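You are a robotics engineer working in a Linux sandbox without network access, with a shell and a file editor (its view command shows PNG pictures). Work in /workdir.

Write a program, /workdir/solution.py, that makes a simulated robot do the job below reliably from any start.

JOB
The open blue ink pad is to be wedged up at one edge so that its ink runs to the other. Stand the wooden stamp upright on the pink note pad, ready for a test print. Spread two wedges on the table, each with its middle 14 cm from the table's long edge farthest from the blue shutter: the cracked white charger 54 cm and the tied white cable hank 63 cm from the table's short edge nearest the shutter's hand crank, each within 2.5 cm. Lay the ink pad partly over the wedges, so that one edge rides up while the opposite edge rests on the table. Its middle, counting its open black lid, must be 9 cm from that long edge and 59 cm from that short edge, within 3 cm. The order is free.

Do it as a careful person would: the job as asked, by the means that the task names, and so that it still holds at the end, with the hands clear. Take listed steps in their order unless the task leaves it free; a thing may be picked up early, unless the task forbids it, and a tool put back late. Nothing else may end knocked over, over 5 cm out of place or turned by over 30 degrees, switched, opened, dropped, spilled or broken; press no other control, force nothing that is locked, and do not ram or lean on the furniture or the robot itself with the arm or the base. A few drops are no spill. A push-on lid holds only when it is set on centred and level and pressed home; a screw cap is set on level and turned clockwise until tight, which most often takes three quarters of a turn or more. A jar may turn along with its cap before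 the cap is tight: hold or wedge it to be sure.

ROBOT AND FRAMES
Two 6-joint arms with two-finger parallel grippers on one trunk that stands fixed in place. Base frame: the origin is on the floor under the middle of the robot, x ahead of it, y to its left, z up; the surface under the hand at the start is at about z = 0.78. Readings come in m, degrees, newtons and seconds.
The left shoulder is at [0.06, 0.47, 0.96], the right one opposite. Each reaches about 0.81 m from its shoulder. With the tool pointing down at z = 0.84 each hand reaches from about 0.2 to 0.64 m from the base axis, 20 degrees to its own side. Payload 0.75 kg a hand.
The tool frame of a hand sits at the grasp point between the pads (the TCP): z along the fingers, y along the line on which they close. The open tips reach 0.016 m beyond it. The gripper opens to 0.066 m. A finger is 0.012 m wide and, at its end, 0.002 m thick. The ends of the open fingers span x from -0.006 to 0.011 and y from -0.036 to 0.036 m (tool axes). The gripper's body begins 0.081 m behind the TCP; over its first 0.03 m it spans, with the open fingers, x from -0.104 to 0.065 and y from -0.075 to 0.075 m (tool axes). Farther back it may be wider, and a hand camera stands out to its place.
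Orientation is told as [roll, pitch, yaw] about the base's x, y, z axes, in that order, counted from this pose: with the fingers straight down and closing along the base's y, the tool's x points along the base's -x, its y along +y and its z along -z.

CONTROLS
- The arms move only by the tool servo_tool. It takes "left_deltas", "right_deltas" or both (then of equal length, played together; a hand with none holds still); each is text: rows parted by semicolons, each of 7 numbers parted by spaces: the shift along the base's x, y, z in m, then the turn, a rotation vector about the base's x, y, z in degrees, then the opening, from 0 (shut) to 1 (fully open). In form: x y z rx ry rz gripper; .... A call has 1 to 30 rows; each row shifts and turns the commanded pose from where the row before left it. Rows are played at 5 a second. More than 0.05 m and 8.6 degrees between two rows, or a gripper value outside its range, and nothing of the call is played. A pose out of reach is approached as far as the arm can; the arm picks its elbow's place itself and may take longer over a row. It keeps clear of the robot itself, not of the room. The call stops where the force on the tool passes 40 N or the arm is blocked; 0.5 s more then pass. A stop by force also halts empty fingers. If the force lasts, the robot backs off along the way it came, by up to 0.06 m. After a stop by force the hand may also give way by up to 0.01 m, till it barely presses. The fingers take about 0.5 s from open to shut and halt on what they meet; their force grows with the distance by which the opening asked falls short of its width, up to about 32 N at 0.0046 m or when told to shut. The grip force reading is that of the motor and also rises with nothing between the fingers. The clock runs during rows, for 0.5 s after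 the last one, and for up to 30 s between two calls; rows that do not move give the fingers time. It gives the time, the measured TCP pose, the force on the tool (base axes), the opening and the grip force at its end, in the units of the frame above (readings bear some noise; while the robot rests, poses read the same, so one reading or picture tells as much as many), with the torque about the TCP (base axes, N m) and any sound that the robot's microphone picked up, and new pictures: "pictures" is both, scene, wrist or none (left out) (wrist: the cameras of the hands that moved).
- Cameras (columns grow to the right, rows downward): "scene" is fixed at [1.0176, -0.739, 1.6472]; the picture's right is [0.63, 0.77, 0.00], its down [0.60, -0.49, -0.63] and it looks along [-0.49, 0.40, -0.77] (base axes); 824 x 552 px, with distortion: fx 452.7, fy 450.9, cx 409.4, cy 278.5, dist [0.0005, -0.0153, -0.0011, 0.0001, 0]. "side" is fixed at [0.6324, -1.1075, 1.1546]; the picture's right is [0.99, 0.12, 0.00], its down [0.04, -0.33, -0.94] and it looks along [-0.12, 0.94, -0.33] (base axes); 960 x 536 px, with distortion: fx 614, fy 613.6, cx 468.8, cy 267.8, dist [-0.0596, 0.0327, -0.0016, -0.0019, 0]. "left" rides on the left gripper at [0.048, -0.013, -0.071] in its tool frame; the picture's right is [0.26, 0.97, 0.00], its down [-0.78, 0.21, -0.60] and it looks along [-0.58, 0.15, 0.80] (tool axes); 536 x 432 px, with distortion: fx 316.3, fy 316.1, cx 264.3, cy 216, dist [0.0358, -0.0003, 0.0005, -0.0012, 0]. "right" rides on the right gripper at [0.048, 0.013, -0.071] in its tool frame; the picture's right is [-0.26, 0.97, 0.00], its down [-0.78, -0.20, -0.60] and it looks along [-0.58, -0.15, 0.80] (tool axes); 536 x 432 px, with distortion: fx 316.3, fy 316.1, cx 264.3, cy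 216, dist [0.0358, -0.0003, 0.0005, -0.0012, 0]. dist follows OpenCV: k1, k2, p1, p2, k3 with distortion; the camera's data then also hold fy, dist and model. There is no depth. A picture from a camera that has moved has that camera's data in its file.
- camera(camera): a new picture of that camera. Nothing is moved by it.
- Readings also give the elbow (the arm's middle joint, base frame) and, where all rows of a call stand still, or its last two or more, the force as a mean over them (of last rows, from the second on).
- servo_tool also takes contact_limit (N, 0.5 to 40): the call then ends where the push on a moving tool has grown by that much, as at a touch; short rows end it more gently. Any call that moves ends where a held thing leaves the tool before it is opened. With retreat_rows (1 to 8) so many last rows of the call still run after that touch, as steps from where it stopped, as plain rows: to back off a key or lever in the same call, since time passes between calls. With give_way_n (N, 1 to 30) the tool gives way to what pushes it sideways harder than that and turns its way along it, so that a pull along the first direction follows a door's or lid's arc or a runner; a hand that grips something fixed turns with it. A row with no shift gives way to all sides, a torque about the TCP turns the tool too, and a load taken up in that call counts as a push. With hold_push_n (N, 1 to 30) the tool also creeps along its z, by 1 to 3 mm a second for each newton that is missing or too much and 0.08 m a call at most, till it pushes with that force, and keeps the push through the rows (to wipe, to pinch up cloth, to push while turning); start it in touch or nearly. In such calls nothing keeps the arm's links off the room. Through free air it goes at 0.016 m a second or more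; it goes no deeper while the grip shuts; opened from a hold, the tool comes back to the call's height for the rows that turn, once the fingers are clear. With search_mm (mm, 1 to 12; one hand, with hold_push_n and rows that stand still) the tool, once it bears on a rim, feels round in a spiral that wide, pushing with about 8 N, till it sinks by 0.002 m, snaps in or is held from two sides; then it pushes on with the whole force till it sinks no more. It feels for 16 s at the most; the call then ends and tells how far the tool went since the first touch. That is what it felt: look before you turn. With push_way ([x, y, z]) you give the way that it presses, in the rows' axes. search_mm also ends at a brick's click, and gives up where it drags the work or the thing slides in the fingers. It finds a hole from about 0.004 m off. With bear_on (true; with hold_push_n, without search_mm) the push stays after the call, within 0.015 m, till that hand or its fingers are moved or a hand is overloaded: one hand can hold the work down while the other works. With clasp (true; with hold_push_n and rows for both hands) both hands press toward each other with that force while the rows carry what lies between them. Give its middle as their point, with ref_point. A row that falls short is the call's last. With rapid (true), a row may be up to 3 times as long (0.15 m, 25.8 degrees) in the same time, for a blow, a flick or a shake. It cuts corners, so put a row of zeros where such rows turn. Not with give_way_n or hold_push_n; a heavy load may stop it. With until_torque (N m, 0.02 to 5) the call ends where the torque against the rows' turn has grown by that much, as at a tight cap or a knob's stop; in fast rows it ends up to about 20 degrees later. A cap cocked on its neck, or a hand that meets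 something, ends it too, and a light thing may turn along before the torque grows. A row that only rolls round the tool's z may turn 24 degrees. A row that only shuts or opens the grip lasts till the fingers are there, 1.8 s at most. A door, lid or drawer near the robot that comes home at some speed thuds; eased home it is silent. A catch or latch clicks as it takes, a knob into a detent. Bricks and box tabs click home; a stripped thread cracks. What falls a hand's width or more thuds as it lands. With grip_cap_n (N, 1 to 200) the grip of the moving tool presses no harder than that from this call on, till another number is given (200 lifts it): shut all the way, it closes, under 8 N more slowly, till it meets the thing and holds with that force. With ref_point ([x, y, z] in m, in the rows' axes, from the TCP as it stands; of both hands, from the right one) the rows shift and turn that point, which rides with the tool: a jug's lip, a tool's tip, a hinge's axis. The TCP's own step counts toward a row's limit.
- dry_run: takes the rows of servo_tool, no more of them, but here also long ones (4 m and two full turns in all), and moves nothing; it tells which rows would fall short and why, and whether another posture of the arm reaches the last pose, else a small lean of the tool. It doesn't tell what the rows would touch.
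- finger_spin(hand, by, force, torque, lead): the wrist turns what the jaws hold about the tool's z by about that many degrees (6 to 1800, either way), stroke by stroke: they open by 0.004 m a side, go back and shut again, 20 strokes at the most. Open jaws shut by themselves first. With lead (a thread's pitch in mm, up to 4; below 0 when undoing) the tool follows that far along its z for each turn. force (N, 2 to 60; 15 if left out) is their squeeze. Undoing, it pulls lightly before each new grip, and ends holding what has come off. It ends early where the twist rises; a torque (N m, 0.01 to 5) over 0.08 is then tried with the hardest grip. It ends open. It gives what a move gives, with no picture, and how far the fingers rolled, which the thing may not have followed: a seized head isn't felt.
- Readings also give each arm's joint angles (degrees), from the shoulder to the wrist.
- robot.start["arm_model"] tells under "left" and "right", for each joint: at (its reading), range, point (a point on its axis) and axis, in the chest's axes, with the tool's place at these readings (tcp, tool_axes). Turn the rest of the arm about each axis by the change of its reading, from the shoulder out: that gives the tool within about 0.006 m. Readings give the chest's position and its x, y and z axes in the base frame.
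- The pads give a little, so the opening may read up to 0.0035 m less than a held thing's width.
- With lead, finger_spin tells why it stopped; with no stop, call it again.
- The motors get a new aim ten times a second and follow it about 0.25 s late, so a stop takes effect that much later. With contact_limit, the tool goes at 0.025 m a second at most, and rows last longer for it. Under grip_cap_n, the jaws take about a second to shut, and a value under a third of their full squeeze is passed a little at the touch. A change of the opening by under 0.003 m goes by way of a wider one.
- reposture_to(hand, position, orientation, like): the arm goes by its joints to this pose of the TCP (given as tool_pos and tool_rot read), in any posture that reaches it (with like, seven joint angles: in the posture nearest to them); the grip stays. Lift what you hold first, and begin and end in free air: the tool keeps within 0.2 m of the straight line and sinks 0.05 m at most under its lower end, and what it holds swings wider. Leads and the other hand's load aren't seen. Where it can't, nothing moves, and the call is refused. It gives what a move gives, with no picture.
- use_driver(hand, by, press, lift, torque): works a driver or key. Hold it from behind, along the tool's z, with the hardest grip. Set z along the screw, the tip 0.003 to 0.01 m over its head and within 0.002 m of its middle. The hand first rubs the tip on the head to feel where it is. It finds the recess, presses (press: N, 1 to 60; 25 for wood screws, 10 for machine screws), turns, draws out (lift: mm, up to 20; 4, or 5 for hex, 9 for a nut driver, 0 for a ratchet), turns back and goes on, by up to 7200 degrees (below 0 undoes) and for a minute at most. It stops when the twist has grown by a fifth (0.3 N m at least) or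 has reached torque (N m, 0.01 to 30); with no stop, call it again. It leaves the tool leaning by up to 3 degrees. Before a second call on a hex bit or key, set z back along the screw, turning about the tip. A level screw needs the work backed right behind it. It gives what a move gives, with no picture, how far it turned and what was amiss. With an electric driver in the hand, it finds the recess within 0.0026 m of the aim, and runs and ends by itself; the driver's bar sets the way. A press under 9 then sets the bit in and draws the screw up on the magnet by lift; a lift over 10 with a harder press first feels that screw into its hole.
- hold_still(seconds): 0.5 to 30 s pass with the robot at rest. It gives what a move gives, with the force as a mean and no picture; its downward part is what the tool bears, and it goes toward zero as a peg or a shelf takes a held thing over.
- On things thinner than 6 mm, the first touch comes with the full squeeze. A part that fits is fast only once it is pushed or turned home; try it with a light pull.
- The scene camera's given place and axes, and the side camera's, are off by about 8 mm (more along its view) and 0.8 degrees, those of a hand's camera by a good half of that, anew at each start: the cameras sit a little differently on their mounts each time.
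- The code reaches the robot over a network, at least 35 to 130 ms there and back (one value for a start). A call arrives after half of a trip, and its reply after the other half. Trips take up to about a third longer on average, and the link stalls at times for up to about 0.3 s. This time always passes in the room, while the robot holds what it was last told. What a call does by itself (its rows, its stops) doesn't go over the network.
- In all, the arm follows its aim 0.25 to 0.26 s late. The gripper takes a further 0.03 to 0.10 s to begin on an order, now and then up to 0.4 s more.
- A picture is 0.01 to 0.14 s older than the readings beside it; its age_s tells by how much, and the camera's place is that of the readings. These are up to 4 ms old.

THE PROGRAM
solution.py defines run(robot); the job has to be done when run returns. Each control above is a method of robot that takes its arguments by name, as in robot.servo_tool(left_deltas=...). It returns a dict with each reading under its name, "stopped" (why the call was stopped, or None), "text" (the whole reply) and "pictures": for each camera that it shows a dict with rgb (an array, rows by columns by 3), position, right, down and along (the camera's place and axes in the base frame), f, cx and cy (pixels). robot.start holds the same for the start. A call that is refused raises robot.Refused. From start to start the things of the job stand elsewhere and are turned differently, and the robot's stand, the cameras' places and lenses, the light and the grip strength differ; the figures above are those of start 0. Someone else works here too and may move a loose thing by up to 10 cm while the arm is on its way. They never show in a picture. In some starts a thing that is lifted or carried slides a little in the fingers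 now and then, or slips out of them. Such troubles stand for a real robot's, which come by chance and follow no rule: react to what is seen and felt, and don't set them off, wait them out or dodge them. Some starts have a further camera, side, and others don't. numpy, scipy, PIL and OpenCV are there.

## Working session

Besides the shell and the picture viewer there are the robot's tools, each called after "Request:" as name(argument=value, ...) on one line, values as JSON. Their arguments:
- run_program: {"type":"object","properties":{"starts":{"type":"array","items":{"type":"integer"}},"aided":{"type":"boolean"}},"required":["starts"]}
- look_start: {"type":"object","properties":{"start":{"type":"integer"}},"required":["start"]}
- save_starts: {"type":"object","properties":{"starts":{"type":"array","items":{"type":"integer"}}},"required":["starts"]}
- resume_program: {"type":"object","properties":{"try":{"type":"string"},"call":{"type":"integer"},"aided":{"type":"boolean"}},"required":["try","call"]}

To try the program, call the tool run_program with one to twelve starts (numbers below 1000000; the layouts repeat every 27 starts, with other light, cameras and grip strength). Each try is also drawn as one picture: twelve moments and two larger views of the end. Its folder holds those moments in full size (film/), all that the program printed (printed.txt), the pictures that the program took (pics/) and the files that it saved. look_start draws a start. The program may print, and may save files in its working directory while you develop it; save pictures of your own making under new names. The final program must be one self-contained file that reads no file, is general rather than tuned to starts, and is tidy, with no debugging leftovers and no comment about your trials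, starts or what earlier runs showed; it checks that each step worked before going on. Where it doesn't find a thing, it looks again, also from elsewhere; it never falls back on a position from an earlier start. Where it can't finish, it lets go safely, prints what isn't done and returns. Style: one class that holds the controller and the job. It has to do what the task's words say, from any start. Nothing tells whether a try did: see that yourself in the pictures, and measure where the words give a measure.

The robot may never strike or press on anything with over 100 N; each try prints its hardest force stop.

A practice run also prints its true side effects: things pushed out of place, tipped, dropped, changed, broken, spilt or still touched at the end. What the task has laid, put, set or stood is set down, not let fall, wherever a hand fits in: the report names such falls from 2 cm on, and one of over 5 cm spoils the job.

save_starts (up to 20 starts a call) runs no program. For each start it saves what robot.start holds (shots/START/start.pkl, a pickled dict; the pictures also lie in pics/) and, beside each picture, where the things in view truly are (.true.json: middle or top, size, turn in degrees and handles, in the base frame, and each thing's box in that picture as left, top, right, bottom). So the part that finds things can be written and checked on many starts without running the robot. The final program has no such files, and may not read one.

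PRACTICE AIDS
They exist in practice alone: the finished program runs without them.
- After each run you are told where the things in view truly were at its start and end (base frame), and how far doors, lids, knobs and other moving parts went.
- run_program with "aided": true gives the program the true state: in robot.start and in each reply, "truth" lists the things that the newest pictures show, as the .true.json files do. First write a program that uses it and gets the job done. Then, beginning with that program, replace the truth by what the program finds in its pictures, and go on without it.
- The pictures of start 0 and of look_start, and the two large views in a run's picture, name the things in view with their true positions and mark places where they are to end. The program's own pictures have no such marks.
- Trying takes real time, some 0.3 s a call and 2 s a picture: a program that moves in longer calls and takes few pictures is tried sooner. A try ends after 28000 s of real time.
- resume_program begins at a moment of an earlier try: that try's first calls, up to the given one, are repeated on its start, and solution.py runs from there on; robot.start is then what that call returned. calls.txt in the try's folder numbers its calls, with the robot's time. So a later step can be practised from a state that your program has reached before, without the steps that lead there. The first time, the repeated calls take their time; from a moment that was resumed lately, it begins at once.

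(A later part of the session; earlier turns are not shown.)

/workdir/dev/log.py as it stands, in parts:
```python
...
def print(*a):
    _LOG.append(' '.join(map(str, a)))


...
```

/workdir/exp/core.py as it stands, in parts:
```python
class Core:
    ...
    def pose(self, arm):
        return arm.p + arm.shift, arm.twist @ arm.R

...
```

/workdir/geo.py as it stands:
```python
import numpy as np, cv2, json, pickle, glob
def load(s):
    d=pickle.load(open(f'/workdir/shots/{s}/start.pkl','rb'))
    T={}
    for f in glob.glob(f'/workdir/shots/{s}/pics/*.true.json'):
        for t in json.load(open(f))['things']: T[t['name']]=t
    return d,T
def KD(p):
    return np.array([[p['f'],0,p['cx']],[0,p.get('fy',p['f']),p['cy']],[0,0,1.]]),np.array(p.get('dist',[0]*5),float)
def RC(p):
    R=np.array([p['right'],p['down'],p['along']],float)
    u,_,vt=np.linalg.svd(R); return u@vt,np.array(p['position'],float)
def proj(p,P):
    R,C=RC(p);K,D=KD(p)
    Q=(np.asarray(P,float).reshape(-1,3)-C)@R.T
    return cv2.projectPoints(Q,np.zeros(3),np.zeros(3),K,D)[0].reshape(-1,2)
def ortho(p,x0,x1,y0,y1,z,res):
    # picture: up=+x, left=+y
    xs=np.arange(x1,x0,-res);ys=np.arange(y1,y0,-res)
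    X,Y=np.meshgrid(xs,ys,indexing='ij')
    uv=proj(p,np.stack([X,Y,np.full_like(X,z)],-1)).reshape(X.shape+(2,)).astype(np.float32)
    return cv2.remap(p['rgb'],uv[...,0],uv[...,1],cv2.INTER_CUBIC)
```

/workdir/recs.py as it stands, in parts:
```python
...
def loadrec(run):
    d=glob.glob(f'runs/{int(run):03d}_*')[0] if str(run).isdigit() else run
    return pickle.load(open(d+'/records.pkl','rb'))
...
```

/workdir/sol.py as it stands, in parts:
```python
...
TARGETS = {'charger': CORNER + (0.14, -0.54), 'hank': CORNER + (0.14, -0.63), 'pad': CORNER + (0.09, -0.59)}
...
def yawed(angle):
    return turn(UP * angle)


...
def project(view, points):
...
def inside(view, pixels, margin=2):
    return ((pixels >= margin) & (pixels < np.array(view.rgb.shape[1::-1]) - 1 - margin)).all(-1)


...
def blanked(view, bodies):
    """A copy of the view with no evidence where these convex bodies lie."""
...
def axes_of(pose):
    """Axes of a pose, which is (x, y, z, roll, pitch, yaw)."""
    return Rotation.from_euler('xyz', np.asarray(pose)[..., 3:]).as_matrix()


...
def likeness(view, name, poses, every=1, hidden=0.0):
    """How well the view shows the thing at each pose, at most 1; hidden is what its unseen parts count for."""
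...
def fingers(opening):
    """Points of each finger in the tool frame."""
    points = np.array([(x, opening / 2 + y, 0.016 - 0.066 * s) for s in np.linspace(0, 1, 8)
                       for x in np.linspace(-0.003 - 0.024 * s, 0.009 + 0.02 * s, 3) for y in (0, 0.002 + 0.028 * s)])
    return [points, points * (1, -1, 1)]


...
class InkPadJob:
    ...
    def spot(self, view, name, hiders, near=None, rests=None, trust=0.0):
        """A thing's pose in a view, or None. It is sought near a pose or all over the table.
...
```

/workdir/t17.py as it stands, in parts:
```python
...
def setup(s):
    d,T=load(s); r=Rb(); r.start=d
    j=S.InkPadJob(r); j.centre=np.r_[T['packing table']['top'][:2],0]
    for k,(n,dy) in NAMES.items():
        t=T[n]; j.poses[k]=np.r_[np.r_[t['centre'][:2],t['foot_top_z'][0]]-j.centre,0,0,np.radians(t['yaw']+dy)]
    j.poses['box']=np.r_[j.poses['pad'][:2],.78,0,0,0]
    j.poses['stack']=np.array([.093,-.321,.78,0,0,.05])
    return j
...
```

```bash
cd /workdir && cat recs.py | head -30; cat > t36.py <<'E'
import numpy as np, glob, os, sys, pickle, time, recs, sol as S
from types import SimpleNamespace as NS
from multiprocessing import Pool
from t17 import setup
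def cases():
    out=[]
    for run in sorted(glob.glob('runs/02[3-7]_*')+glob.glob('runs/03[2-9]_*')):
        if not os.path.exists(run+'/records.pkl'): continue
        D=recs.loadrec(run)
        for r in D['records']:
            t=r['truth'].get('ink pad')
            if not t or r['load'] or 'packing table' not in r['truth']: continue
            c=np.array(t['centre'])-np.r_[r['truth']['packing table']['top'][:2],0]
            v=NS(R=r['R'],C=r['C'],rgb=r['rgb'],f=r['f'],c=r['c'],dist=r['dist'],memo={})
            px=S.project(v,c+S.yawed(np.radians(t['yaw']))@(0,-.037,0))
            if not S.inside(v,px,90) or np.linalg.norm(c-v.C)>.33 or r['hand'][0][2]-c[2]<.06: continue
            out.append((run[5:],r,c,t))
    return out
J=setup(0)
def one(k):
    run,r,c,t=C[k]
    v=NS(R=r['R'],C=r['C'],rgb=r['rgb'].astype(np.float32),f=r['f'],c=r['c'],dist=r['dist'],memo={})
    p,R=r['hand']; v=S.blanked(v,[q@R.T+p for q in S.fingers(r['opening'])])
    J.poses={k:p for k,p in r['poses'].items() if k!='pad'}
    t0=time.process_time(); pose=J.spot(v,'pad',J.poses,np.r_[c,0,0,0])
    if pose is None: return 999,0,0,0,0
    mid=pose[:3]+S.axes_of(pose)@(0,0,.008)
    return 1000*np.linalg.norm(mid-c),1000*(mid-c)[2],np.degrees(np.arccos(S.axes_of(pose)[2,2])),S.likeness(v,'pad',pose[None],hidden=S.UNSEEN)[0],time.process_time()-t0
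if os.path.exists('/tmp/padcases.pkl'): C=pickle.load(open('/tmp/padcases.pkl','rb'))
else:
    C=cases(); rng=np.random.default_rng(0)
    C=[c for c in C if (c[3]['tilt']>3 and np.linalg.norm(c[2][:2]-S.TARGETS['pad'])>.02) or rng.random()<.3]
    pickle.dump(C,open('/tmp/padcases.pkl','wb'))
if __name__=='__main__':
    with Pool(2) as P: R=P.map(one,range(len(C)))
    e=np.array(R); print(len(C),'bad>8:',(e[:,0]>8).sum(),'median %.1f'%np.median(e[:,0]),'cpu %.2f'%e[:,4].mean())
    for (run,r,c,t),x in zip(C,R):
        if x[0]>8: print(run,r['n'],np.round(1000*(c-(0,0,.78))),'tilt',t['tilt'],'yaw',t['yaw'],'-> err %.0f dz %.0f tilt %.0f fit %.2f'%x[:4])
E
time python3 t36.py
```

```text
import pickle,sys,glob,numpy as np,cv2
import sol as S
def loadrec(run):
    d=glob.glob(f'runs/{int(run):03d}_*')[0] if str(run).isdigit() else run
    return pickle.load(open(d+'/records.pkl','rb'))
def mk(r,blank=True):
    v=S.SimpleNamespace(R=r['R'],C=r['C'],rgb=r['rgb'].astype(np.float32),f=r['f'],c=r['c'],dist=r['dist'],memo={})
    p,R=r['hand']
    return S.blanked(v,[q@R.T+p for q in S.fingers(r['opening'])]) if blank else v
def tile(ims,cols,out='v/m.png'):
    while len(ims)%cols: ims.append(np.zeros_like(ims[0]))
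    cv2.imwrite(out,np.vstack([np.hstack(ims[i:i+cols]) for i in range(0,len(ims),cols)]))
def show(r,label=''):
    im=np.ascontiguousarray((255*(r['rgb'][...,::-1]/255.)**.7).astype(np.uint8))
    cv2.putText(im,f"{r['n']} {r['arm']} o{r['opening']:.4f} L{r['like']:.2f} {label}",(5,20),0,.6,(0,255,255),1)
    return im
if __name__=='__main__':
    D=loadrec(sys.argv[1]); a,b=int(sys.argv[2]),int(sys.argv[3])
    ims=[show(r) for r in D['records'] if a<=r['n']<=b]
    tile(ims,min(len(ims),int(sys.argv[4]) if len(sys.argv)>4 else 3))
114 bad>8: 46 median 2.8 cpu 2.40
023_start1 130 [-180.  238.   69.] tilt 0 yaw 0.0 -> err 70 dz -61 tilt 0 fit 0.78
023_start1 148 [-176.  237.   69.] tilt 0 yaw -1.0 -> err 71 dz -61 tilt 0 fit 0.78
023_start1 172 [-311.   55.   21.] tilt 14 yaw 10.0 -> err 999 dz 0 tilt 0 fit 0.00
023_start2 134 [-262.    5.   24.] tilt 13 yaw -5.0 -> err 999 dz 0 tilt 0 fit 0.00
023_start2 227 [-291.   30.   23.] tilt 16 yaw -176.0 -> err 11 dz 10 tilt 19 fit 0.65
023_start2 231 [-291.   30.   23.] tilt 16 yaw -176.0 -> err 999 dz 0 tilt 0 fit 0.00
023_start7 128 [-307.  128.   22.] tilt 16 yaw 7.0 -> err 999 dz 0 tilt 0 fit 0.00
023_start8 146 [-293.   47.   25.] tilt 12 yaw -13.0 -> err 999 dz 0 tilt 0 fit 0.00
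024_start12 42 [-257.  185.   69.] tilt 0 yaw 0.0 -> err 63 dz -47 tilt 10 fit 0.70
024_start12 134 [-257.  184.   69.] tilt 0 yaw 0.0 -> err 39 dz -34 tilt 23 fit 0.78
024_start12 150 [-286.   42.   24.] tilt 18 yaw 6.0 -> err 999 dz 0 tilt 0 fit 0.00
024_start12 160 [-286.   42.   24.] tilt 18 yaw 6.0 -> err 999 dz 0 tilt 0 fit 0.00
024_start13 130 [-180.  243.   69.] tilt 0 yaw 0.0 -> err 72 dz -61 tilt 0 fit 0.79
024_start13 146 [-185.  145.   52.] tilt 31 yaw 24.0 -> err 30 dz -24 tilt 14 fit 0.66
024_start13 178 [-152.  131.   42.] tilt 29 yaw 6.0 -> err 999 dz 0 tilt 0 fit 0.00
024_start13 180 [-152.  131.   42.] tilt 29 yaw 6.0 -> err 999 dz 0 tilt 0 fit 0.00
024_start13 191 [-151.  131.   42.] tilt 29 yaw 5.0 -> err 999 dz 0 tilt 0 fit 0.00
024_start14 105 [-141.  200.   69.] tilt 0 yaw 0.0 -> err 71 dz -61 tilt 0 fit 0.78
024_start14 122 [-186.  113.   61.] tilt 24 yaw -5.0 -> err 31 dz -27 tilt 17 fit 0.74
024_start14 126 [-186.  113.   61.] tilt 24 yaw -5.0 -> err 999 dz 0 tilt 0 fit 0.00
024_start14 128 [-186.  113.   61.] tilt 24 yaw -5.0 -> err 45 dz -40 tilt 12 fit 0.75
024_start3 226 [-180.  325.   69.] tilt 0 yaw 0.0 -> err 60 dz -51 tilt 7 fit 0.78
024_start3 280 [-223.  185.    8.] tilt 0 yaw -3.0 -> err 999 dz 0 tilt 0 fit 0.00
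025_start12 130 [-257.  185.   69.] tilt 0 yaw 0.0 -> err 36 dz -31 tilt 24 fit 0.77
025_start12 143 [-270.  115.   62.] tilt 24 yaw 7.0 -> err 46 dz -45 tilt 6 fit 0.76
025_start12 147 [-270.  115.   62.] tilt 24 yaw 7.0 -> err 38 dz -36 tilt 11 fit 0.69
025_start12 149 [-270.  115.   62.] tilt 24 yaw 7.0 -> err 55 dz -54 tilt nan fit 0.76
025_start13 153 [-180.  243.   69.] tilt 0 yaw 0.0 -> err 62 dz -54 tilt 5 fit 0.78
025_start14 106 [-176.   33.   26.] tilt 12 yaw -4.0 -> err 13 dz -12 tilt 5 fit 0.77
025_start19 100 [-176.   11.   23.] tilt 12 yaw 16.0 -> err 999 dz 0 tilt 0 fit 0.00
025_start19 123 [-176.   11.   23.] tilt 12 yaw 16.0 -> err 9 dz -8 tilt 5 fit 0.83
025_start3 101 [-204.  203.   41.] tilt 28 yaw 0.0 -> err 9 dz -8 tilt 21 fit 0.76
032_start49 24 [-261.  200.   69.] tilt 0 yaw 0.0 -> err 75 dz -33 tilt 18 fit 0.64
032_start49 105 [-261.  200.   69.] tilt 0 yaw 0.0 -> err 72 dz -61 tilt 0 fit 0.78
035_start12 78 [-257.  185.   69.] tilt 0 yaw 0.0 -> err 63 dz -54 tilt 4 fit 0.78
035_start12 91 [-271.  112.   61.] tilt 23 yaw 9.0 -> err 51 dz -48 tilt 4 fit 0.68
035_start12 93 [-271.  112.   61.] tilt 23 yaw 9.0 -> err 30 dz -30 tilt 16 fit 0.84
035_start12 97 [-271.  112.   61.] tilt 23 yaw 9.0 -> err 49 dz -46 tilt 5 fit 0.71
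035_start12 99 [-271.  112.   61.] tilt 23 yaw 9.0 -> err 43 dz -43 tilt 7 fit 0.84
035_start39 47 [-257.  185.   69.] tilt 0 yaw 0.0 -> err 49 dz -37 tilt 21 fit 0.63
035_start39 80 [-257.  185.   69.] tilt 0 yaw 0.0 -> err 39 dz -34 tilt 22 fit 0.78
035_start39 93 [-267.  130.   69.] tilt 30 yaw 3.0 -> err 33 dz -31 tilt 32 fit 0.51
035_start39 101 [-267.  130.   69.] tilt 30 yaw 3.0 -> err 37 dz -37 tilt 18 fit 0.76
035_start39 103 [-267.  130.   69.] tilt 30 yaw 3.0 -> err 48 dz -48 tilt 11 fit 0.77
035_start41 91 [-182.   43.   29.] tilt 17 yaw 3.0 -> err 16 dz 9 tilt 24 fit 0.61
035_start41 103 [-182.   43.   29.] tilt 17 yaw 3.0 -> err 9 dz -9 tilt 9 fit 0.83/workdir/t36.py:28: RuntimeWarning: invalid value encountered in arccos
  return 1000*np.linalg.norm(mid-c),1000*(mid-c)[2],np.degrees(np.arccos(S.axes_of(pose)[2,2])),S.likeness(v,'pad',pose[None],hidden=S.UNSEEN)[0],time.process_time()-t0

real	2m55.048s
user	5m13.742s
sys	0m1.315s
```

```bash
cd /workdir && ls && cat build.sh && wc -l src/* && cat src/a_head.py src/b_geom.py
```

```text
__pycache__
build.sh
crops.py
dev
exp
geo.py
kin.py
land.py
loc.py
mont.py
pics
recs.py
rest.py
runs
shots
sol.py
solution.py
src
src_old
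src_v24
src_v30
start0
summ.py
t1.py
t10.py
t11.py
t12.py
t13.py
t14.py
t15.py
t16.py
t17.py
t18.py
t19.py
t2.py
t20.py
t21.py
t22.py
t23.py
t24.py
t25.py
t26.py
t27.py
t28.py
t29.py
t3.py
t30.py
t31.py
t32.py
t33.py
t34.py
t35.py
t36.py
t4.py
t5.py
t6.py
t7.py
t8.py
t9.py
v
vis.py
#!/bin/bash
cd /workdir
cat src/a_head.py src/b_geom.py src/c_table.py src/d_things.py src/e_job.py > solution.py
cp solution.py sol.py
[ -n "$1" ] && cat "$@" >> solution.py
python3 -m py_compile solution.py
   50 src/a_head.py
  132 src/b_geom.py
  222 src/c_table.py
  248 src/d_things.py
  650 src/e_job.py
 1302 total
from collections import Counter
from itertools import product
from types import SimpleNamespace

import cv2
import numpy as np
from scipy.ndimage import map_coordinates
from scipy.optimize import least_squares, minimize
from scipy.spatial.transform import Rotation

TABLE_Z = 0.78
TABLE = np.array([0.76, 1.22])
MAP_STEP = 0.002
UP = np.array([0.0, 0.0, 1.0])
TOOL_DOWN = np.diag([-1.0, 1.0, -1.0])
FULL_OPENING = 0.066
TIP = np.array([0.003, 0.0, 0.016])
JOINTS = [0, 1, 3, 4, 5, 6]
LIMIT_MARGINS = np.outer([0.12, 0.04, 0.12, 0.12, 0.12, 0.12], (1, -1))

# How far friction holds each joint back and how far the weight bends the shoulder, at a reach of half a metre.
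FRICTION_LAG = np.radians([0.15, 1.15, 0.35, 0.12, 0.25, 0.18])
SHOULDER_SAG = np.radians(1.75)

REACH = 0.597
BENT_ELBOW = 0.85
HAND_LENGTH = 0.2
BOX_HEIGHT = 0.061
NOTES_HEIGHT = 0.01
FOUND = 0.4
UNSEEN = 0.6

# Where the middles belong, in the table's frame: its origin is under the table's middle, its axes are the base's.
CORNER = TABLE / 2 * (-1, 1)
TARGETS = {'charger': CORNER + (0.14, -0.54), 'hank': CORNER + (0.14, -0.63), 'pad': CORNER + (0.09, -0.59)}

# The wedges differ in height, so the tilted pad meets them at different spans from its foot. Turning the whole
# arrangement a little lets both lie near their targets.
SPANS = {'charger': 0.088, 'hank': 0.043}
PAD_TILT = np.radians(16.5)
PAD_YAW = 0.1
SUPPORTS = {'pad': ('charger', 'hank'), 'stamp': ('notes',), 'charger': (), 'hank': ()}


# Ways in which a thing may rest, as (z, roll, pitch).
FLAT = (TABLE_Z, 0, 0)
LYING = (TABLE_Z + 0.016, np.pi / 2, 0)
ON_BOX = (TABLE_Z + BOX_HEIGHT, 0, 0)
WEDGED = (TABLE_Z + 0.055 * np.sin(PAD_TILT), 0, -PAD_TILT)
LEANING = [(TABLE_Z + 0.032, 0.46, 0), (TABLE_Z + 0.032, -0.46, 0), (TABLE_Z + 0.022, 0, 0.41), (TABLE_Z + 0.03, 0, -0.58)]

# ---------------------------------------------------------------- geometry

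def first(pair):
    return pair[0]


def turn(vector):
    return cv2.Rodrigues(np.asarray(vector, float))[0]


def yawed(angle):
    return turn(UP * angle)


def turn_between(a, b):
    """Rotation vector that takes orientation a to orientation b."""
    return Rotation.from_matrix(b @ a.T).as_rotvec()


def grid(low, high, step, z):
    x, y = np.meshgrid(np.arange(low[0], high[0], step), np.arange(low[1], high[1], step), indexing='ij')
    return np.stack([x, y, np.full_like(x, z)], -1)


def tool_pose(arm, q):
    """TCP position, tool axes and Jacobian for the joint angles q."""
    R, t, axes, points = np.eye(3), np.zeros(3), [], []
    for axis, point, angle in zip(arm.axes, arm.points, q - arm.q0):
        axes.append(R @ axis)
        points.append(R @ point + t)
        joint = turn(axis * angle)
        t, R = t + R @ (point - joint @ point), R @ joint
    p = R @ arm.p0 + t
    return p, R @ arm.R0, np.c_[np.cross(axes, p - np.array(points)), axes].T


def aim_for(arm, q):
    """The pose to ask for, so that the arm comes to rest at the joint angles q despite its weight and friction."""
    p, R, _ = tool_pose(arm, q)
    lead = arm.lag.copy()
    lead[1] = (lead[1] - SHOULDER_SAG) * np.linalg.norm((p - 0.1 * R[:, 2] - arm.points[1])[:2]) / 0.5
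    return tool_pose(arm, q + lead)[:2]


def joint_angles(arm, p, R, q):
    """Joint angles near q that put the tool at the pose, or as near to it as they get."""
    for _ in range(40):
        at, axes, jacobian = tool_pose(arm, q)
        miss = np.r_[p - at, turn_between(axes, R)]
        if abs(miss).max() < 1e-5:
            break
        step = jacobian.T @ np.linalg.solve(jacobian @ jacobian.T + 1e-4 * np.eye(6), miss)
        q = q + step * min(1.0, 0.4 / abs(step).max())
        q[2] = max(q[2], 0.4)
    return q


def straight_line(arm, q_from, q_to, step):
    """Postures that take the tool straight from one posture to another."""
    p_from, p_to = tool_pose(arm, q_from)[0], tool_pose(arm, q_to)[0]
    count = int(max(np.linalg.norm(p_to - p_from), 0.22 * abs(q_to - q_from).max()) / step) + 2
    return [joint_angles(arm, p, tool_pose(arm, q)[1], q)
            for p, q in zip(np.linspace(p_from, p_to, count)[1:], np.linspace(q_from, q_to, count)[1:])]


def error_kernel(arm, postures, others):
    """Covariance between the errors of the read tool pose in two lists of postures."""
    def causes(q):
        _, R, jacobian = tool_pose(arm, q)
        return np.c_[jacobian * (0.01, 0.01, 0.01, 0.03, 0.03, 0.03), 0.012 * np.eye(6, 3),
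                     np.kron(np.diag([0.008, 0.03]), R)]

    shared = np.concatenate([causes(q) for q in postures]) @ np.concatenate([causes(q) for q in others]).T
    apart = (np.array(postures)[:, None] - np.array(others)) / (0.6, 0.6, 0.8, 1.0, 1.0, 1.5)
    return shared + np.kron(np.exp(-0.5 * (apart ** 2).sum(2)), np.diag(np.repeat([0.002, 0.008], 3) ** 2))


# ---------------------------------------------------------------- cameras

def make_view(picture):
    u, _, vt = np.linalg.svd(np.array([picture['right'], picture['down'], picture['along']], float).T)
    rgb = np.asarray(picture['rgb'])[..., :3].astype(np.float32)
    return SimpleNamespace(R=u @ vt, C=np.array(picture['position'], float), rgb=rgb, memo={},
                           f=np.array([picture['f'], picture.get('fy', picture['f'])], float),
                           c=np.array([picture['cx'], picture['cy']], float),
                           dist=np.array(picture.get('dist', np.zeros(5)), float))


def moved(view, R, C):
    return SimpleNamespace(**{**vars(view), 'R': R, 'C': C})


def project(view, points):
    local = (np.asarray(points, float) - view.C) @ view.R
    depth = np.maximum(local[..., 2], 1e-3)
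    x, y = np.clip(local[..., 0] / depth, -1.6, 1.6), np.clip(local[..., 1] / depth, -1.6, 1.6)
    k1, k2, p1, p2, k3 = view.dist
    r2 = x * x + y * y
    k = 1 + r2 * (k1 + r2 * (k2 + r2 * k3))
    bent = np.stack([x * k + 2 * p1 * x * y + p2 * (r2 + 2 * x * x), y * k + p1 * (r2 + 2 * y * y) + 2 * p2 * x * y], -1)
    return bent * view.f + view.c


def rays(view, pixels):
    matrix = np.array([[view.f[0], 0, view.c[0]], [0, view.f[1], view.c[1]], [0, 0, 1]])
    flat = cv2.undistortPoints(np.asarray(pixels, float).reshape(-1, 1, 2), matrix, view.dist).reshape(-1, 2)
    return np.c_[flat, np.ones(len(flat))] @ view.R.T


def on_plane(view, pixels, z):
    along = rays(view, pixels)
    return view.C + along * ((z - view.C[2]) / along[:, 2])[:, None]


def inside(view, pixels, margin=2):
    return ((pixels >= margin) & (pixels < np.array(view.rgb.shape[1::-1]) - 1 - margin)).all(-1)


def sample(image, pixels):
    """Values of the image at a two-dimensional array of pixels."""
    pixels = np.asarray(pixels, np.float32)
    return cv2.remap(image, pixels[..., 0], pixels[..., 1], cv2.INTER_LINEAR, borderMode=cv2.BORDER_REPLICATE)


def tones(view, blur=0.6):
    """Log brightness, redness (over green) and yellowness (green over blue) of each pixel."""
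    if blur not in view.memo:
        r, g, b = np.moveaxis(np.log(cv2.GaussianBlur(view.rgb, (0, 0), blur) + 6), 2, 0)
        view.memo[blur] = np.dstack([(r + g + b) / 3, r - g, g - b])
    return view.memo[blur]
```

```bash
cd /workdir && cat src/c_table.py src/d_things.py
```

```text
# ---------------------------------------------------------------- the table as a reference

GROUND = grid(0.006 - TABLE / 2, TABLE / 2 - 0.006, MAP_STEP, TABLE_Z)


def table_edge(view, axis, sign, reach):
    """Pixels along one edge of the table top, sought within reach of where the view expects it."""
    along = np.linspace(-0.48, 0.48, 160) * TABLE[1 - axis]
    across = np.arange(-reach - 0.04, reach + 0.015, 0.001)
    points = np.full((len(along), len(across), 3), TABLE_Z)
    points[..., axis] = sign * (TABLE[axis] / 2 + across)
    points[..., 1 - axis] = along[:, None]
    pixels = project(view, points)
    seen = inside(view, pixels)
    strip = cv2.blur(sample(tones(view), pixels), (1, 3))
    change = np.linalg.norm((strip - np.median(strip[:, :30], 1)[:, None]) / (0.45, 0.10, 0.16), axis=2)
    off_table = cv2.blur(np.clip(2 * change - 0.8, 0, 1), (11, 1))
    gain = (np.roll(off_table, -6, 1) - 1.5 * np.roll(off_table, 6, 1)).clip(0)
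    gain *= np.roll(seen, -6, 1) & np.roll(seen, 12, 1) & (abs(across) <= reach)
    rows, best, line = np.arange(len(along)), 4.0, None
    for slope in np.linspace(-0.8, 0.8, 51) * reach:
        columns = np.arange(len(across)) + np.round(slope * along / 0.001).astype(int)[:, None]
        columns = columns.clip(0, len(across) - 1)
        total = np.take_along_axis(gain, columns, 1).sum(0)
        if total.max() > best:
            best, line = total.max(), columns[:, total.argmax()]
    if line is None:
        return np.zeros((0, 2))
    near = (line[:, None] + np.arange(-5, 6)).clip(0, len(across) - 1)
    colour = np.exp(strip[..., :1]) * (strip * (0, 1, 1) + (1, 0, 0))
    steep = np.take_along_axis(np.linalg.norm(np.gradient(colour, axis=1), axis=2), near, 1)
    weight = (steep - 0.5 * steep.max(1, keepdims=True)).clip(1e-9)
    edge = (pixels[rows[:, None], near] * weight[..., None]).sum(1) / weight.sum(1)[:, None]
    return edge[gain[rows, line] > 0.4]


def find_table(view):
    """The view re-posed in the table's frame, and that frame's origin in the base frame; None without a table."""
    step = 0.004
    ground = grid((0.0, -0.95), (1.3, 0.95), step, TABLE_Z)
    pixels = project(view, ground)
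    top, seen = sample(tones(view), pixels), inside(view, pixels)
    wood = np.median(top[seen & (abs(ground[..., 0] - 0.6) < 0.2) & (abs(ground[..., 1]) < 0.4)], 0)
    like = np.exp(-0.5 * (((top - wood) / (0.7, 0.08, 0.14)) ** 2).sum(2))
    window = tuple(int(n) for n in TABLE[::-1] / step)
    cover = cv2.boxFilter(np.where(seen, like - 0.45, 0), -1, window, borderType=cv2.BORDER_CONSTANT)
    x = np.r_[np.zeros(4), ground[np.unravel_index(cover.argmax(), cover.shape)][:2]]

    def posed(x):
        return moved(view, turn(x[:3]) @ view.R, view.C - (x[4], x[5], x[3]))

    def misses(x):
        e = [on_plane(posed(x), edge, TABLE_Z)[:, axis] * sign - TABLE[axis] / 2 for axis, sign, edge in edges]
        e = np.concatenate(e) / 0.002
        return np.r_[0.3 * e / (1 + e * e) ** 0.25, x[:3] / 0.012, x[3] / 0.008]

    for reach in (0.07, 0.03, 0.012):
        edges = [(axis, sign, table_edge(posed(x), axis, sign, reach)) for axis in (0, 1) for sign in (-1, 1)]
        edges = [edge for edge in edges if len(edge[2]) > 5]
        if len(edges) < 3:
            return None
        x = least_squares(misses, x, x_scale=0.01).x
    return posed(x), np.r_[x[4:], 0]


def wood_tones(view, blur=0.6):
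    """Tones counted from those of the bare table top in this view."""
    if 'wood' not in view.memo:
        pixels = project(view, GROUND[::2, ::2])
        tone = sample(tones(view), pixels)[inside(view, pixels)]
        if len(tone) < 50:
            tone = tones(view).reshape(-1, 3)
        view.memo['wood'] = np.median(tone[tone[:, 2] > np.percentile(tone[:, 2], 90) - 0.15], 0)
    return tones(view, blur) - view.memo['wood']


def top_view(view, ground):
    """Log brightness of the table top as if seen from above, and a mask of where it is bare wood."""
    if 'bare' not in view.memo:
        tone = wood_tones(view, 1.0)
        bare = ((tone > (-0.9, -0.09, -0.15)) & (tone < (0.55, 0.2, 0.25))).all(2)
        view.memo['bare'] = cv2.erode(bare.astype(np.float32), np.ones((5, 5)))
        view.memo['levels'] = [tones(view, blur)[..., 0].copy() for blur in (0.3, 1.0, 2.0, 4.0)]
    pixels = project(view, ground).astype(np.float32)
    a, b = np.gradient(pixels, axis=(0, 1))
    level = np.log2(np.sqrt(abs(a[..., 0] * b[..., 1] - a[..., 1] * b[..., 0])).clip(1, 8))
    light = sum(sample(image, pixels) * (1 - abs(level - k)).clip(0) for k, image in enumerate(view.memo['levels']))
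    steep = np.linalg.norm(ground - view.C, axis=2) < 3.2 * (view.C[2] - TABLE_Z)
    return light, ((sample(view.memo['bare'], pixels) > 0.99) & inside(view, pixels) & steep).astype(np.float32)


def grain(light, mask, fine, coarse):
    """The wood's grain between two scales, freed of shading and contrast."""
    def smooth(image, sigma):
        return cv2.GaussianBlur(image * mask, (0, 0), sigma) / (cv2.GaussianBlur(mask, (0, 0), sigma) + 1e-4)

    band = smooth(light, fine) - smooth(light, coarse)
    return band / np.sqrt(smooth(band * band, 2 * coarse) + 0.008 ** 2)


def locate(view, table_map, pivot, doubt):
    """The view's true pose, from matching the grain that it shows with the table's map; None without a match.

    The given pose is doubted by doubt = (radians, metres), with turns taken about the pivot.
    """
    i, j = np.nonzero(top_view(view, GROUND[::4, ::4])[1])
    if len(i) < 60:
        return None
    window = np.s_[max(4 * i.min() - 30, 0):4 * i.max() + 30, max(4 * j.min() - 30, 0):4 * j.max() + 30]
    ground, map_light, map_mask = GROUND[window], table_map[0][window], table_map[1][window]
    prior = np.diag(np.repeat(doubt, 3) ** -2.0)

    def posed(x):
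        return moved(view, turn(x[:3]) @ view.R, pivot + turn(x[:3]) @ (view.C - pivot) + x[3:])

    def flow(x, points, ways):
        """How far the points on the table shift in the given ways with each part of the pose."""
        sight = points - posed(x).C
        normal = np.c_[ways, -(ways * sight[:, :2]).sum(1) / sight[:, 2]]
        return np.c_[np.cross(points - pivot - x[3:], normal), normal]

    def match_patches(x):
        light, mask = top_view(posed(x), ground)
        seen, known = grain(light, mask, 1.2, 6) * mask, np.pad(grain(map_light, map_mask, 1.2, 6) * map_mask, 32)
        stride, points, shifts = int(np.clip(np.sqrt(mask.sum() / 120), 6, 20)), [], []
        for i in range(0, seen.shape[0] - 32, stride):
            for j in range(0, seen.shape[1] - 40, stride):
                if mask[i:i + 32, j:j + 40].mean() > 0.5:
                    fit = cv2.matchTemplate(known[i:i + 96, j:j + 104], seen[i:i + 32, j:j + 40], cv2.TM_CCORR)
                    points.append(ground[i + 16, j + 20])
                    shifts.append(np.unravel_index(fit.argmax(), fit.shape))
        if len(points) < 4:
            return x
        spread = np.array([0.002, 0.004])
        shifts = (np.array(shifts) - 32) * MAP_STEP / spread
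        slopes = np.stack([flow(x, np.array(points), np.tile(way, (len(points), 1))) for way in np.eye(2) / spread], 1)
        random, trials = np.random.default_rng(0), []
        for _ in range(150):
            use = random.choice(len(points), 2, replace=False)
            for _ in range(3):
                J = slopes[use].reshape(-1, 6)
                step = np.linalg.solve(J.T @ J + prior, J.T @ shifts[use].ravel() - prior @ x)
                miss = np.linalg.norm(slopes @ step - shifts, axis=1)
                use = miss < 2.5
            trials.append((np.exp(-miss ** 2 / 4).sum() - 0.1 * (x + step) @ prior @ (x + step), x + step))
        return max(trials, key=first)[1]

    def align(x, fine, coarse):
        light, mask = top_view(posed(x), ground)
        mask *= map_mask
        use = cv2.erode(mask, np.ones((3, 3))) > 0
        use[::2] = False
        if use.sum() < 400:
            return x, 0.0
        seen, known = grain(light, mask, fine, coarse)[use], grain(map_light, mask, fine, coarse)
        layers, sight = [known, *np.gradient(known, MAP_STEP)], (ground[use] - posed(x).C) @ posed(x).R
        for _ in range(8):
            now = posed(x)
            along = sight @ now.R.T
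            hits = now.C + along * ((TABLE_Z - now.C[2]) / along[:, 2])[:, None]
            cells = (hits[:, :2] - ground[0, 0, :2]).T / MAP_STEP
            found = np.stack([map_coordinates(layer, cells, order=1) for layer in layers], 1)
            J, miss = flow(x, hits, found[:, 1:]), seen - found[:, 0]
            weight = 1 / (1 + (miss / 0.8) ** 2) / (10 * fine ** 2)
            x = x + 1.3 * np.linalg.solve(J.T @ (J * weight[:, None]) + prior, J.T @ (weight * miss) - prior @ x)
        return x, np.corrcoef(seen, found[:, 0])[0, 1]

    for spin in (None, 0.0, 0.07, -0.07):
        x = np.zeros(6) if spin is None else match_patches(np.r_[0, 0, spin, 0, 0, 0])
        for fine, coarse in ((2.5, 10), (1.2, 6), (1.2, 6)):
            x, likeness = align(x, fine, coarse)
        if likeness > (0.8 if spin is None else 0.7) and x @ prior @ x < 60:
            return posed(x)
    return None


def fit_outline(image, outline, upward, doubt, reaches):
    """The parameters x with which the pixels outline(x) lie on the image's edges, and the share of them that does.

    The image rises across each edge in the way given by upward.
    """
    x = np.zeros(len(doubt))
    for reach in reaches:
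        probes = outline(x)[:, None] + np.arange(-reach, reach, 0.25)[:, None] * upward[:, None]
        rise = np.gradient(sample(image, probes), axis=1)
        weight = (rise - 0.6 * rise.max(1, keepdims=True)).clip(1e-9)[..., None]
        edges = (probes * weight).sum(1) / weight.sum(1)

        def misses(x):
            e = ((outline(x) - edges) * upward).sum(1) / 0.5
            return np.r_[0.5 * e / (1 + e * e) ** 0.25, x / doubt]

        x = least_squares(misses, x, x_scale=doubt).x
    return x, (abs(misses(x)[:len(upward)]) < 0.6).mean()


def outline_normals(view, lines):
    way = np.gradient(project(view, lines), axis=1)
    return way[..., ::-1] * (1, -1) / np.linalg.norm(way, axis=2, keepdims=True)


def find_mount(view, opening):
    """A hand camera's true pose in the tool frame, from the outline of the open fingers; None if it is unclear."""
    corner_a, corner_b = np.array([0.0084, opening / 2 + 0.0004, 0.0169]), np.array([-0.0018, opening / 2, 0.0161])
    outline = [(corner_a + (0.0051, 0.0106, -0.025), corner_a), (corner_a, corner_b),
               (corner_b, corner_b + (-0.0137, 0.0036, -0.04))]
    share = np.linspace(0.08, 0.92, 24)[:, None]
    lines = np.array([(a + share * (b - a)) * (1, side, 1) for side in (-1, 1) for a, b in outline])
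    outward = (outline_normals(view, lines) * np.repeat([1, -1], 3)[:, None, None]).reshape(-1, 2)
    points = lines.reshape(-1, 3)
    slope = np.dstack(np.gradient(tones(view, 2.0)[..., 0])[::-1]).clip(-0.08, 0.08)
    steps = np.arange(-0.012, 0.0121, 0.001)
    shifts = np.stack(np.meshgrid(steps, steps, 1.4 * steps), -1).reshape(-1, 1, 3) @ view.R.T
    shift = shifts[(sample(slope, project(view, points - shifts)) * outward).sum((1, 2)).argmax(), 0]

    def posed(x):
        return moved(view, turn(x[:3]) @ view.R, view.C + shift + x[3:])

    x, share = fit_outline(np.exp(tones(view)[..., 0]), lambda x: project(posed(x), points), outward,
                           np.repeat([0.006, 0.004], 3), (5, 2.5))
    return posed(x) if share > 0.8 else None


# ---------------------------------------------------------------- the things and how they look

def face(length, width, z, x=0.0, y=0.0):
    """Points that fill a level rectangle."""
    a, b = np.meshgrid(np.linspace(-0.5, 0.5, 6), np.linspace(-0.5, 0.5, 6))
    return np.c_[x + length * a.ravel(), y + width * b.ravel(), np.full(a.size, z)]


def rim(length, width, z, x=0.0, y=0.0):
    """Points along the sides of a level rectangle."""
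    share, end = np.linspace(-0.42, 0.42, 8), np.full(8, 0.5)
    return np.c_[x + length * np.r_[share, share, end, -end], y + width * np.r_[end, -end, share, share], np.full(32, z)]


def hoop(length, width, z, x=0.0):
    """Points along a level ellipse."""
    angle = np.arange(16) * np.pi / 8
    return np.c_[x + length / 2 * np.cos(angle), width / 2 * np.sin(angle), np.full(16, z)]


def loops(z):
    return np.r_[hoop(0.038, 0.018, z, -0.022), hoop(0.038, 0.018, z, 0.022)]


# A thing's origin is the middle of its underside, and fingers close along its y. Its solids are (middle, size).
# Its sides are ways to grasp it: (cost, heading, least height of the fingertips, how far short of the grip they stay).
# Skews are angles by which the fingers may be out of square with it. A wedge's crest bears the pad.
# Its looks are (colour, weight, points); under a negative weight the points should not show the colour.
MODELS = {
    'stack': SimpleNamespace(
        solids=[((0, 0, 0.061), (0.145, 0.19, 0.122))],
        looks=[('lit carton', 2, np.r_[face(0.11, 0.15, 0.122), rim(0.128, 0.168, 0.122)]),
               ('carton', 1, rim(0.125, 0.165, 0.004)), ('lit carton', -1, rim(0.145, 0.185, 0.122))]),
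    'box': SimpleNamespace(solids=[((0, 0, BOX_HEIGHT / 2), (0.085, 0.135, BOX_HEIGHT))]),
    'pad': SimpleNamespace(
        solids=[((0, 0, 0.008), (0.11, 0.144, 0.016))], grip=(0, 0, 0.008), width=0.002, opening=0.036,
        lid_walls=[(0, (0.054, 0.02, 0.004), np.pi / 2), (0, (-0.054, 0.02, 0.004), np.pi / 2), (1, (0, 0.071, 0.004), 0)],
        looks=[('felt', 2, np.r_[face(0.09, 0.05, 0.014, y=-0.037), rim(0.1, 0.0625, 0.014, y=-0.037)]),
               ('felt', -1, rim(0.1065, 0.069, 0.015, y=-0.037)), ('grey', 1, rim(0.105, 0.065, 0.006, y=0.037))]),
    'sheet': SimpleNamespace(
        solids=[((0, 0, 0), (0.208, 0.146, 0.001))],
        looks=[('paper', 2, np.r_[face(0.17, 0.11, 0), rim(0.196, 0.134, 0)]), ('paper', -1, rim(0.208, 0.146, 0))]),
    'notes': SimpleNamespace(
        solids=[((0, 0, 0.004), (0.076, 0.076, 0.008))],
        looks=[('pink', 2, np.r_[face(0.06, 0.06, 0.01), rim(0.074, 0.074, 0.01), rim(0.074, 0.074, 0.002)]),
               ('pink', -1, rim(0.11, 0.11, 0.005))]),
    'stamp': SimpleNamespace(
        solids=[((0, 0, 0.01), (0.062, 0.032, 0.02)), ((0, 0, 0.049), (0.031, 0.031, 0.058))],
        grip=(0, 0, 0.062), width=0.031, opening=0.06, skews=(0,),
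        sides=[(0, np.pi / 2, 0.003, 0), (1, np.pi / 2, 0.0125, 0)],
        looks=[('orange', 2, np.r_[hoop(0.013, 0.013, 0.034), hoop(0.024, 0.024, 0.05), hoop(0.029, 0.029, 0.062),
                                   hoop(0.02, 0.02, 0.072)]),
               ('orange', 1.5, np.r_[rim(0.059, 0.029, 0.018), rim(0.058, 0.028, 0.006)]),
               ('orange', -1, hoop(0.085, 0.085, 0.07))]),
    'charger': SimpleNamespace(
        solids=[((-0.009, 0, 0.013), (0.052, 0.046, 0.026)), ((0.026, 0, 0.013), (0.018, 0.03, 0.006))],
        grip=(-0.009, 0, 0.013), width=0.046, opening=0.066, skews=(0, 0.22, -0.22, 0.44, -0.44),
        sides=[(0, 0, 0.003, 0), (1.5, np.pi / 2, 0.013, 0), (4, 0, 0.003, 0.019), (5.5, np.pi / 2, 0.003, 0.016)],
        crest=rim(0.052, 0.046, 0.026, -0.009),
        looks=[('white', 2, np.r_[face(0.036, 0.03, 0.026, -0.009), rim(0.046, 0.04, 0.025, -0.009)]),
               ('grey', 1, rim(0.049, 0.043, 0.005, -0.009)), ('white', -1, rim(0.055, 0.049, 0.024, -0.009)),
               ('light', -1, rim(0.11, 0.1, 0.013, -0.009)),
               ('grey', 0.4, np.linspace((0.024, -0.0095, 0.013), (0.033, -0.0095, 0.013), 6))]),
    'hank': SimpleNamespace(
        solids=[((0, 0, 0.008), (0.088, 0.026, 0.016))],
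        grip=(0, 0, 0.008), width=0.02, opening=0.06, skews=(0, 0.25, -0.25, 0.5, -0.5, 0.75, -0.75),
        sides=[(0, 0, 0.003, 0), (4, 0, 0.003, 0.026)],
        crest=hoop(0.088, 0.026, 0.016),
        looks=[('light', 2, np.r_[loops(0.013), loops(0.005)]), ('grey', 1, np.r_[loops(0.014), loops(0.003)]),
               ('light', -0.5, face(0.004, 0.012, 0.015)), ('light', -1, rim(0.115, 0.055, 0.008))]),
}


def colours(view):
    """Evidence, from -1 to 1, for each colour at each pixel; 0 where the view is hidden."""
    if 'colours' not in view.memo:
        def ramp(value, none, full):
            return ((value - none) / (full - none)).clip(0, 1)

        light, red, yellow = np.moveaxis(wood_tones(view), 2, 0)
        grey = ramp(yellow, -0.05, -0.13) * ramp(abs(red + 0.05), 0.13, 0.07)
        carton = ramp(red, -0.11, -0.18) * ramp(yellow, -0.65, -0.55)
        found = {'grey': grey, 'white': grey * ramp(light, 0.4, 0.7), 'light': grey * ramp(light, 0.0, 0.35),
                 'carton': carton, 'lit carton': carton * ramp(light, 0.45, 0.7), 'felt': ramp(yellow, -0.4, -0.6),
                 'paper': ramp(light, 0.3, 0.55) * ramp(red, -0.18, -0.11),
                 'pink': ramp(red, 0.05, 0.16) * ramp(yellow, -0.06, -0.2),
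                 'orange': ramp(red, 0.035, 0.11) * ramp(yellow, -0.18, -0.08), 'any': np.ones_like(light)}
        view.memo['colours'] = {name: 2 * share - 1 for name, share in found.items()}
    return view.memo['colours']


def blanked(view, bodies):
    """A copy of the view with no evidence where these convex bodies lie."""
    shown = np.ones(view.rgb.shape[:2], np.float32)
    for points in bodies:
        points = points[(points - view.C) @ view.R[:, 2] > 0.015]
        if len(points) > 2:
            cv2.fillConvexPoly(shown, cv2.convexHull(np.round(project(view, points)).astype(np.int32)), 0.0)
    evidence = {name: image * shown for name, image in colours(view).items()}
    return SimpleNamespace(**{**vars(view), 'memo': {**view.memo, 'colours': evidence}})


def axes_of(pose):
    """Axes of a pose, which is (x, y, z, roll, pitch, yaw)."""
    return Rotation.from_euler('xyz', np.asarray(pose)[..., 3:]).as_matrix()


def landmark(name, pose):
    """The middle of what shows best of a thing."""
    return pose[:3] + axes_of(pose) @ MODELS[name].looks[0][2].mean(0)


def twisted(pose, point, angle):
    """A pose after a turn about the upright through a point."""
    return np.r_[point + yawed(angle) @ (pose[:3] - point), pose[3:5], pose[5] + angle]


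def likeness(view, name, poses, every=1, hidden=0.0):
    """How well the view shows the thing at each pose, at most 1; hidden is what its unseen parts count for."""
    axes, total = axes_of(poses).transpose(0, 2, 1), 0
    for colour, weight, points in MODELS[name].looks:
        pixels = project(view, poses[:, None, :3] + points[::every] @ axes).astype(np.float32)
        total += weight * cv2.remap(colours(view)[colour], pixels, None, cv2.INTER_LINEAR).mean(1)
        if hidden:
            total += abs(weight) * hidden * (1 - cv2.remap(colours(view)['any'], pixels, None, cv2.INTER_LINEAR).mean(1))
    return total / sum(abs(weight) for _, weight, _ in MODELS[name].looks)


def refine(view, name, pose, spread=(0.003, 0.003, 0, 0, 0, 0.04), rounds=9, hidden=0.0, pull=0.0):
    """The best likeness around a pose, and the pose that has it; straying by the spread costs pull."""
    random, scatter, start = np.random.default_rng(0), np.diag(np.square(spread)), pose
    for _ in range(rounds):
        poses = random.multivariate_normal(pose, scatter, 160)
        strayed = (((poses - start) / np.maximum(spread, 1e-3)) ** 2).sum(1)
        best = poses[np.argsort(likeness(view, name, poses, hidden=hidden) - pull * strayed)[-20:]]
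        pose, scatter = best.mean(0), 0.3 * scatter + 0.7 * np.cov(best.T)
    return likeness(view, name, pose[None], hidden=hidden)[0], pose


def search(view, name, low, high, rest):
    """The best likeness of a thing between two corners, and the pose that has it; rest is (z, roll, pitch)."""
    colour, _, points = MODELS[name].looks[0]
    places, middle = grid(low, high, 0.007, rest[0]), axes_of([0, 0, *rest, 0]) @ points.mean(0)
    pixels = project(view, places + middle[2] * UP)
    nearby = sample(cv2.dilate(colours(view)[colour], np.ones((7, 7))), pixels)
    places = places[(nearby > 0.3) & inside(view, pixels)]
    places = places[::len(places) // 1300 + 1]
    poses = np.concatenate([np.c_[places - yawed(yaw) @ (middle * (1, 1, 0)), np.tile((*rest[1:], yaw), (len(places), 1))]
                            for yaw in np.radians(np.arange(0, 360, 15))])
    if len(poses):
        poses = poses[np.argsort(-likeness(view, name, poses, every=3))]
    results = []
    while len(poses) and len(results) < 6:
        results.append(refine(view, name, poses[0], (0.004, 0.004, 0, 0, 0, 0.12)))
        apart = poses - poses[0]
        poses = poses[(np.linalg.norm(apart[:, :2], axis=1) > 0.03) | (np.cos(apart[:, 5]) < 0.75)]
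    results = [(fit, pose) for fit, pose in results if (abs(pose[:2]) < TABLE / 2 - 0.02).all()]
    return max(results, key=first, default=(-1.0, None))


def read_print(view, pose):
    """The charger's pose, turned by quarter turns to suit its green print: the shorter line is nearer the prongs."""
    middle = pose[:3] + axes_of(pose) @ MODELS['charger'].grip
    face_up = grid((-0.018, -0.018), (0.018, 0.018), 0.0005, 0.013)
    pixels = project(view, middle + face_up @ axes_of(pose).T)
    red, shown = sample(tones(view)[..., 1], pixels), sample(colours(view)['any'], pixels) * inside(view, pixels)
    ink = (np.median(red) - red - 0.04).clip(0) * shown
    if ink.max() < 0.04 or shown.mean() < 0.9 or np.linalg.norm(pose[:3] - view.C) > 0.4:
        return pose
    spots = face_up[..., 0] + 1j * face_up[..., 1]
    spots -= np.average(spots, weights=ink)
    lengthwise, pointed = (np.average(spots ** power, weights=ink) for power in (2, 3))
    options = [(-(lengthwise * 1j ** (-2 * k)).real + 100 * (pointed * 1j ** (-3 * k)).real, k) for k in range(4)]
    quarters = max(options, key=first)[1]
    if not quarters:
        return pose
    fit, turned = refine(view, 'charger', twisted(pose, middle, quarters * np.pi / 2), hidden=UNSEEN)
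    return turned if fit > likeness(view, 'charger', pose[None], hidden=UNSEEN)[0] - 0.18 else pose


def trace_felt(view, pose):
    """The pad's pose, bettered by the outline of its felt where a close view shows that clearly."""
    corners = (0, -0.037, 0.014) + np.array([(1, 1, 0), (-1, 1, 0), (-1, -1, 0), (1, -1, 0)]) * (0.0497, 0.031, 0)
    lines = np.linspace(corners, np.roll(corners, -1, 0), 26, axis=1)[:, 2:-2]
    inward = outline_normals(view, lines @ axes_of(pose).T + pose[:3])
    pixels = project(view, lines @ axes_of(pose).T + pose[:3])
    shown = sample(cv2.erode(abs(colours(view)['felt']), np.ones((9, 9))), pixels + 8 * inward) > 0
    shown &= inside(view, pixels, 8) & (sample(colours(view)['felt'], pixels + 8 * inward) > 0)
    if (shown.sum(1) < 4).any():
        return pose
    x, share = fit_outline(cv2.GaussianBlur(view.rgb[..., 2] - view.rgb[..., 0], (0, 0), 0.7),
                           lambda x: project(view, lines[shown] @ axes_of(pose + x).T + (pose + x)[:3]),
                           inward[shown], np.repeat([0.02, 0.2], 3), (12, 5, 2.5))
    return pose + x if share > 0.7 else pose


def rest_pad(view, pose):
    """The pad's pose with its tilt, moved along the line of sight onto what it must rest on."""
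    _, pose = refine(view, 'pad', pose, (0.004, 0.004, 0.008, 0.05, 0.08, 0.03), rounds=22, hidden=UNSEEN)
    pose = trace_felt(view, pose)
    pose[3:5] *= np.linalg.norm(pose[3:5]) > 0.07
    sight = landmark('pad', pose) - view.C
    lowest = bodies('pad', pose)[0][:, 2].min()
    level = TABLE_Z + BOX_HEIGHT * (lowest > TABLE_Z + BOX_HEIGHT / 2)
    if lowest < TABLE_Z or abs(lowest - level) < 0.016:
        pose[:3] += sight * (level - lowest) / sight[2]
    return refine(view, 'pad', pose, (0.002, 0.002, 0, 0, 0, 0.02), hidden=UNSEEN)[1]


# ---------------------------------------------------------------- room for the hand

def block(middle, size, step=0.025):
    """Points that fill a box."""
    ticks = [m + s * np.linspace(-0.5, 0.5, int(s / step) + 2) for m, s in zip(middle, size)]
    return np.stack(np.meshgrid(*ticks), -1).reshape(-1, 3)


def bodies(name, pose):
    return [block(*solid) @ axes_of(pose).T + pose[:3] for solid in MODELS[name].solids]


def solids(name, pose):
    return [(pose[:3] + axes_of(pose) @ middle, axes_of(pose), np.array(size) / 2) for middle, size in MODELS[name].solids]


def fingers(opening):
    """Points of each finger in the tool frame."""
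    points = np.array([(x, opening / 2 + y, 0.016 - 0.066 * s) for s in np.linspace(0, 1, 8)
                       for x in np.linspace(-0.003 - 0.024 * s, 0.009 + 0.02 * s, 3) for y in (0, 0.002 + 0.028 * s)])
    return [points, points * (1, -1, 1)]


PALM = np.concatenate([block((0, 0, -0.08), (0.06, 0.15, 0.04)), block((0.054, 0, -0.08), (0.03, 0.05, 0.026)),
                       block((-0.078, 0, -0.118), (0.056, 0.048, 0.044)), block((0, 0, -0.17), (0.07, 0.07, 0.13), 0.035)])


def gap(points, obstacles):
    """Distance from the points to the nearest of the boxes."""
    return min((np.linalg.norm((abs((points - middle) @ axes) - half).clip(0), axis=1).min()
                for middle, axes, half in obstacles), default=1.0)


def hand_gap(p, R, opening, obstacles):
    """Room around a hand; its fingertips may come down to the table."""
    palm = PALM @ R.T + p
    return min(gap(np.r_[np.concatenate(fingers(opening)) @ R.T + p, palm], obstacles), palm[:, 2].min() - TABLE_Z - 0.005)
```

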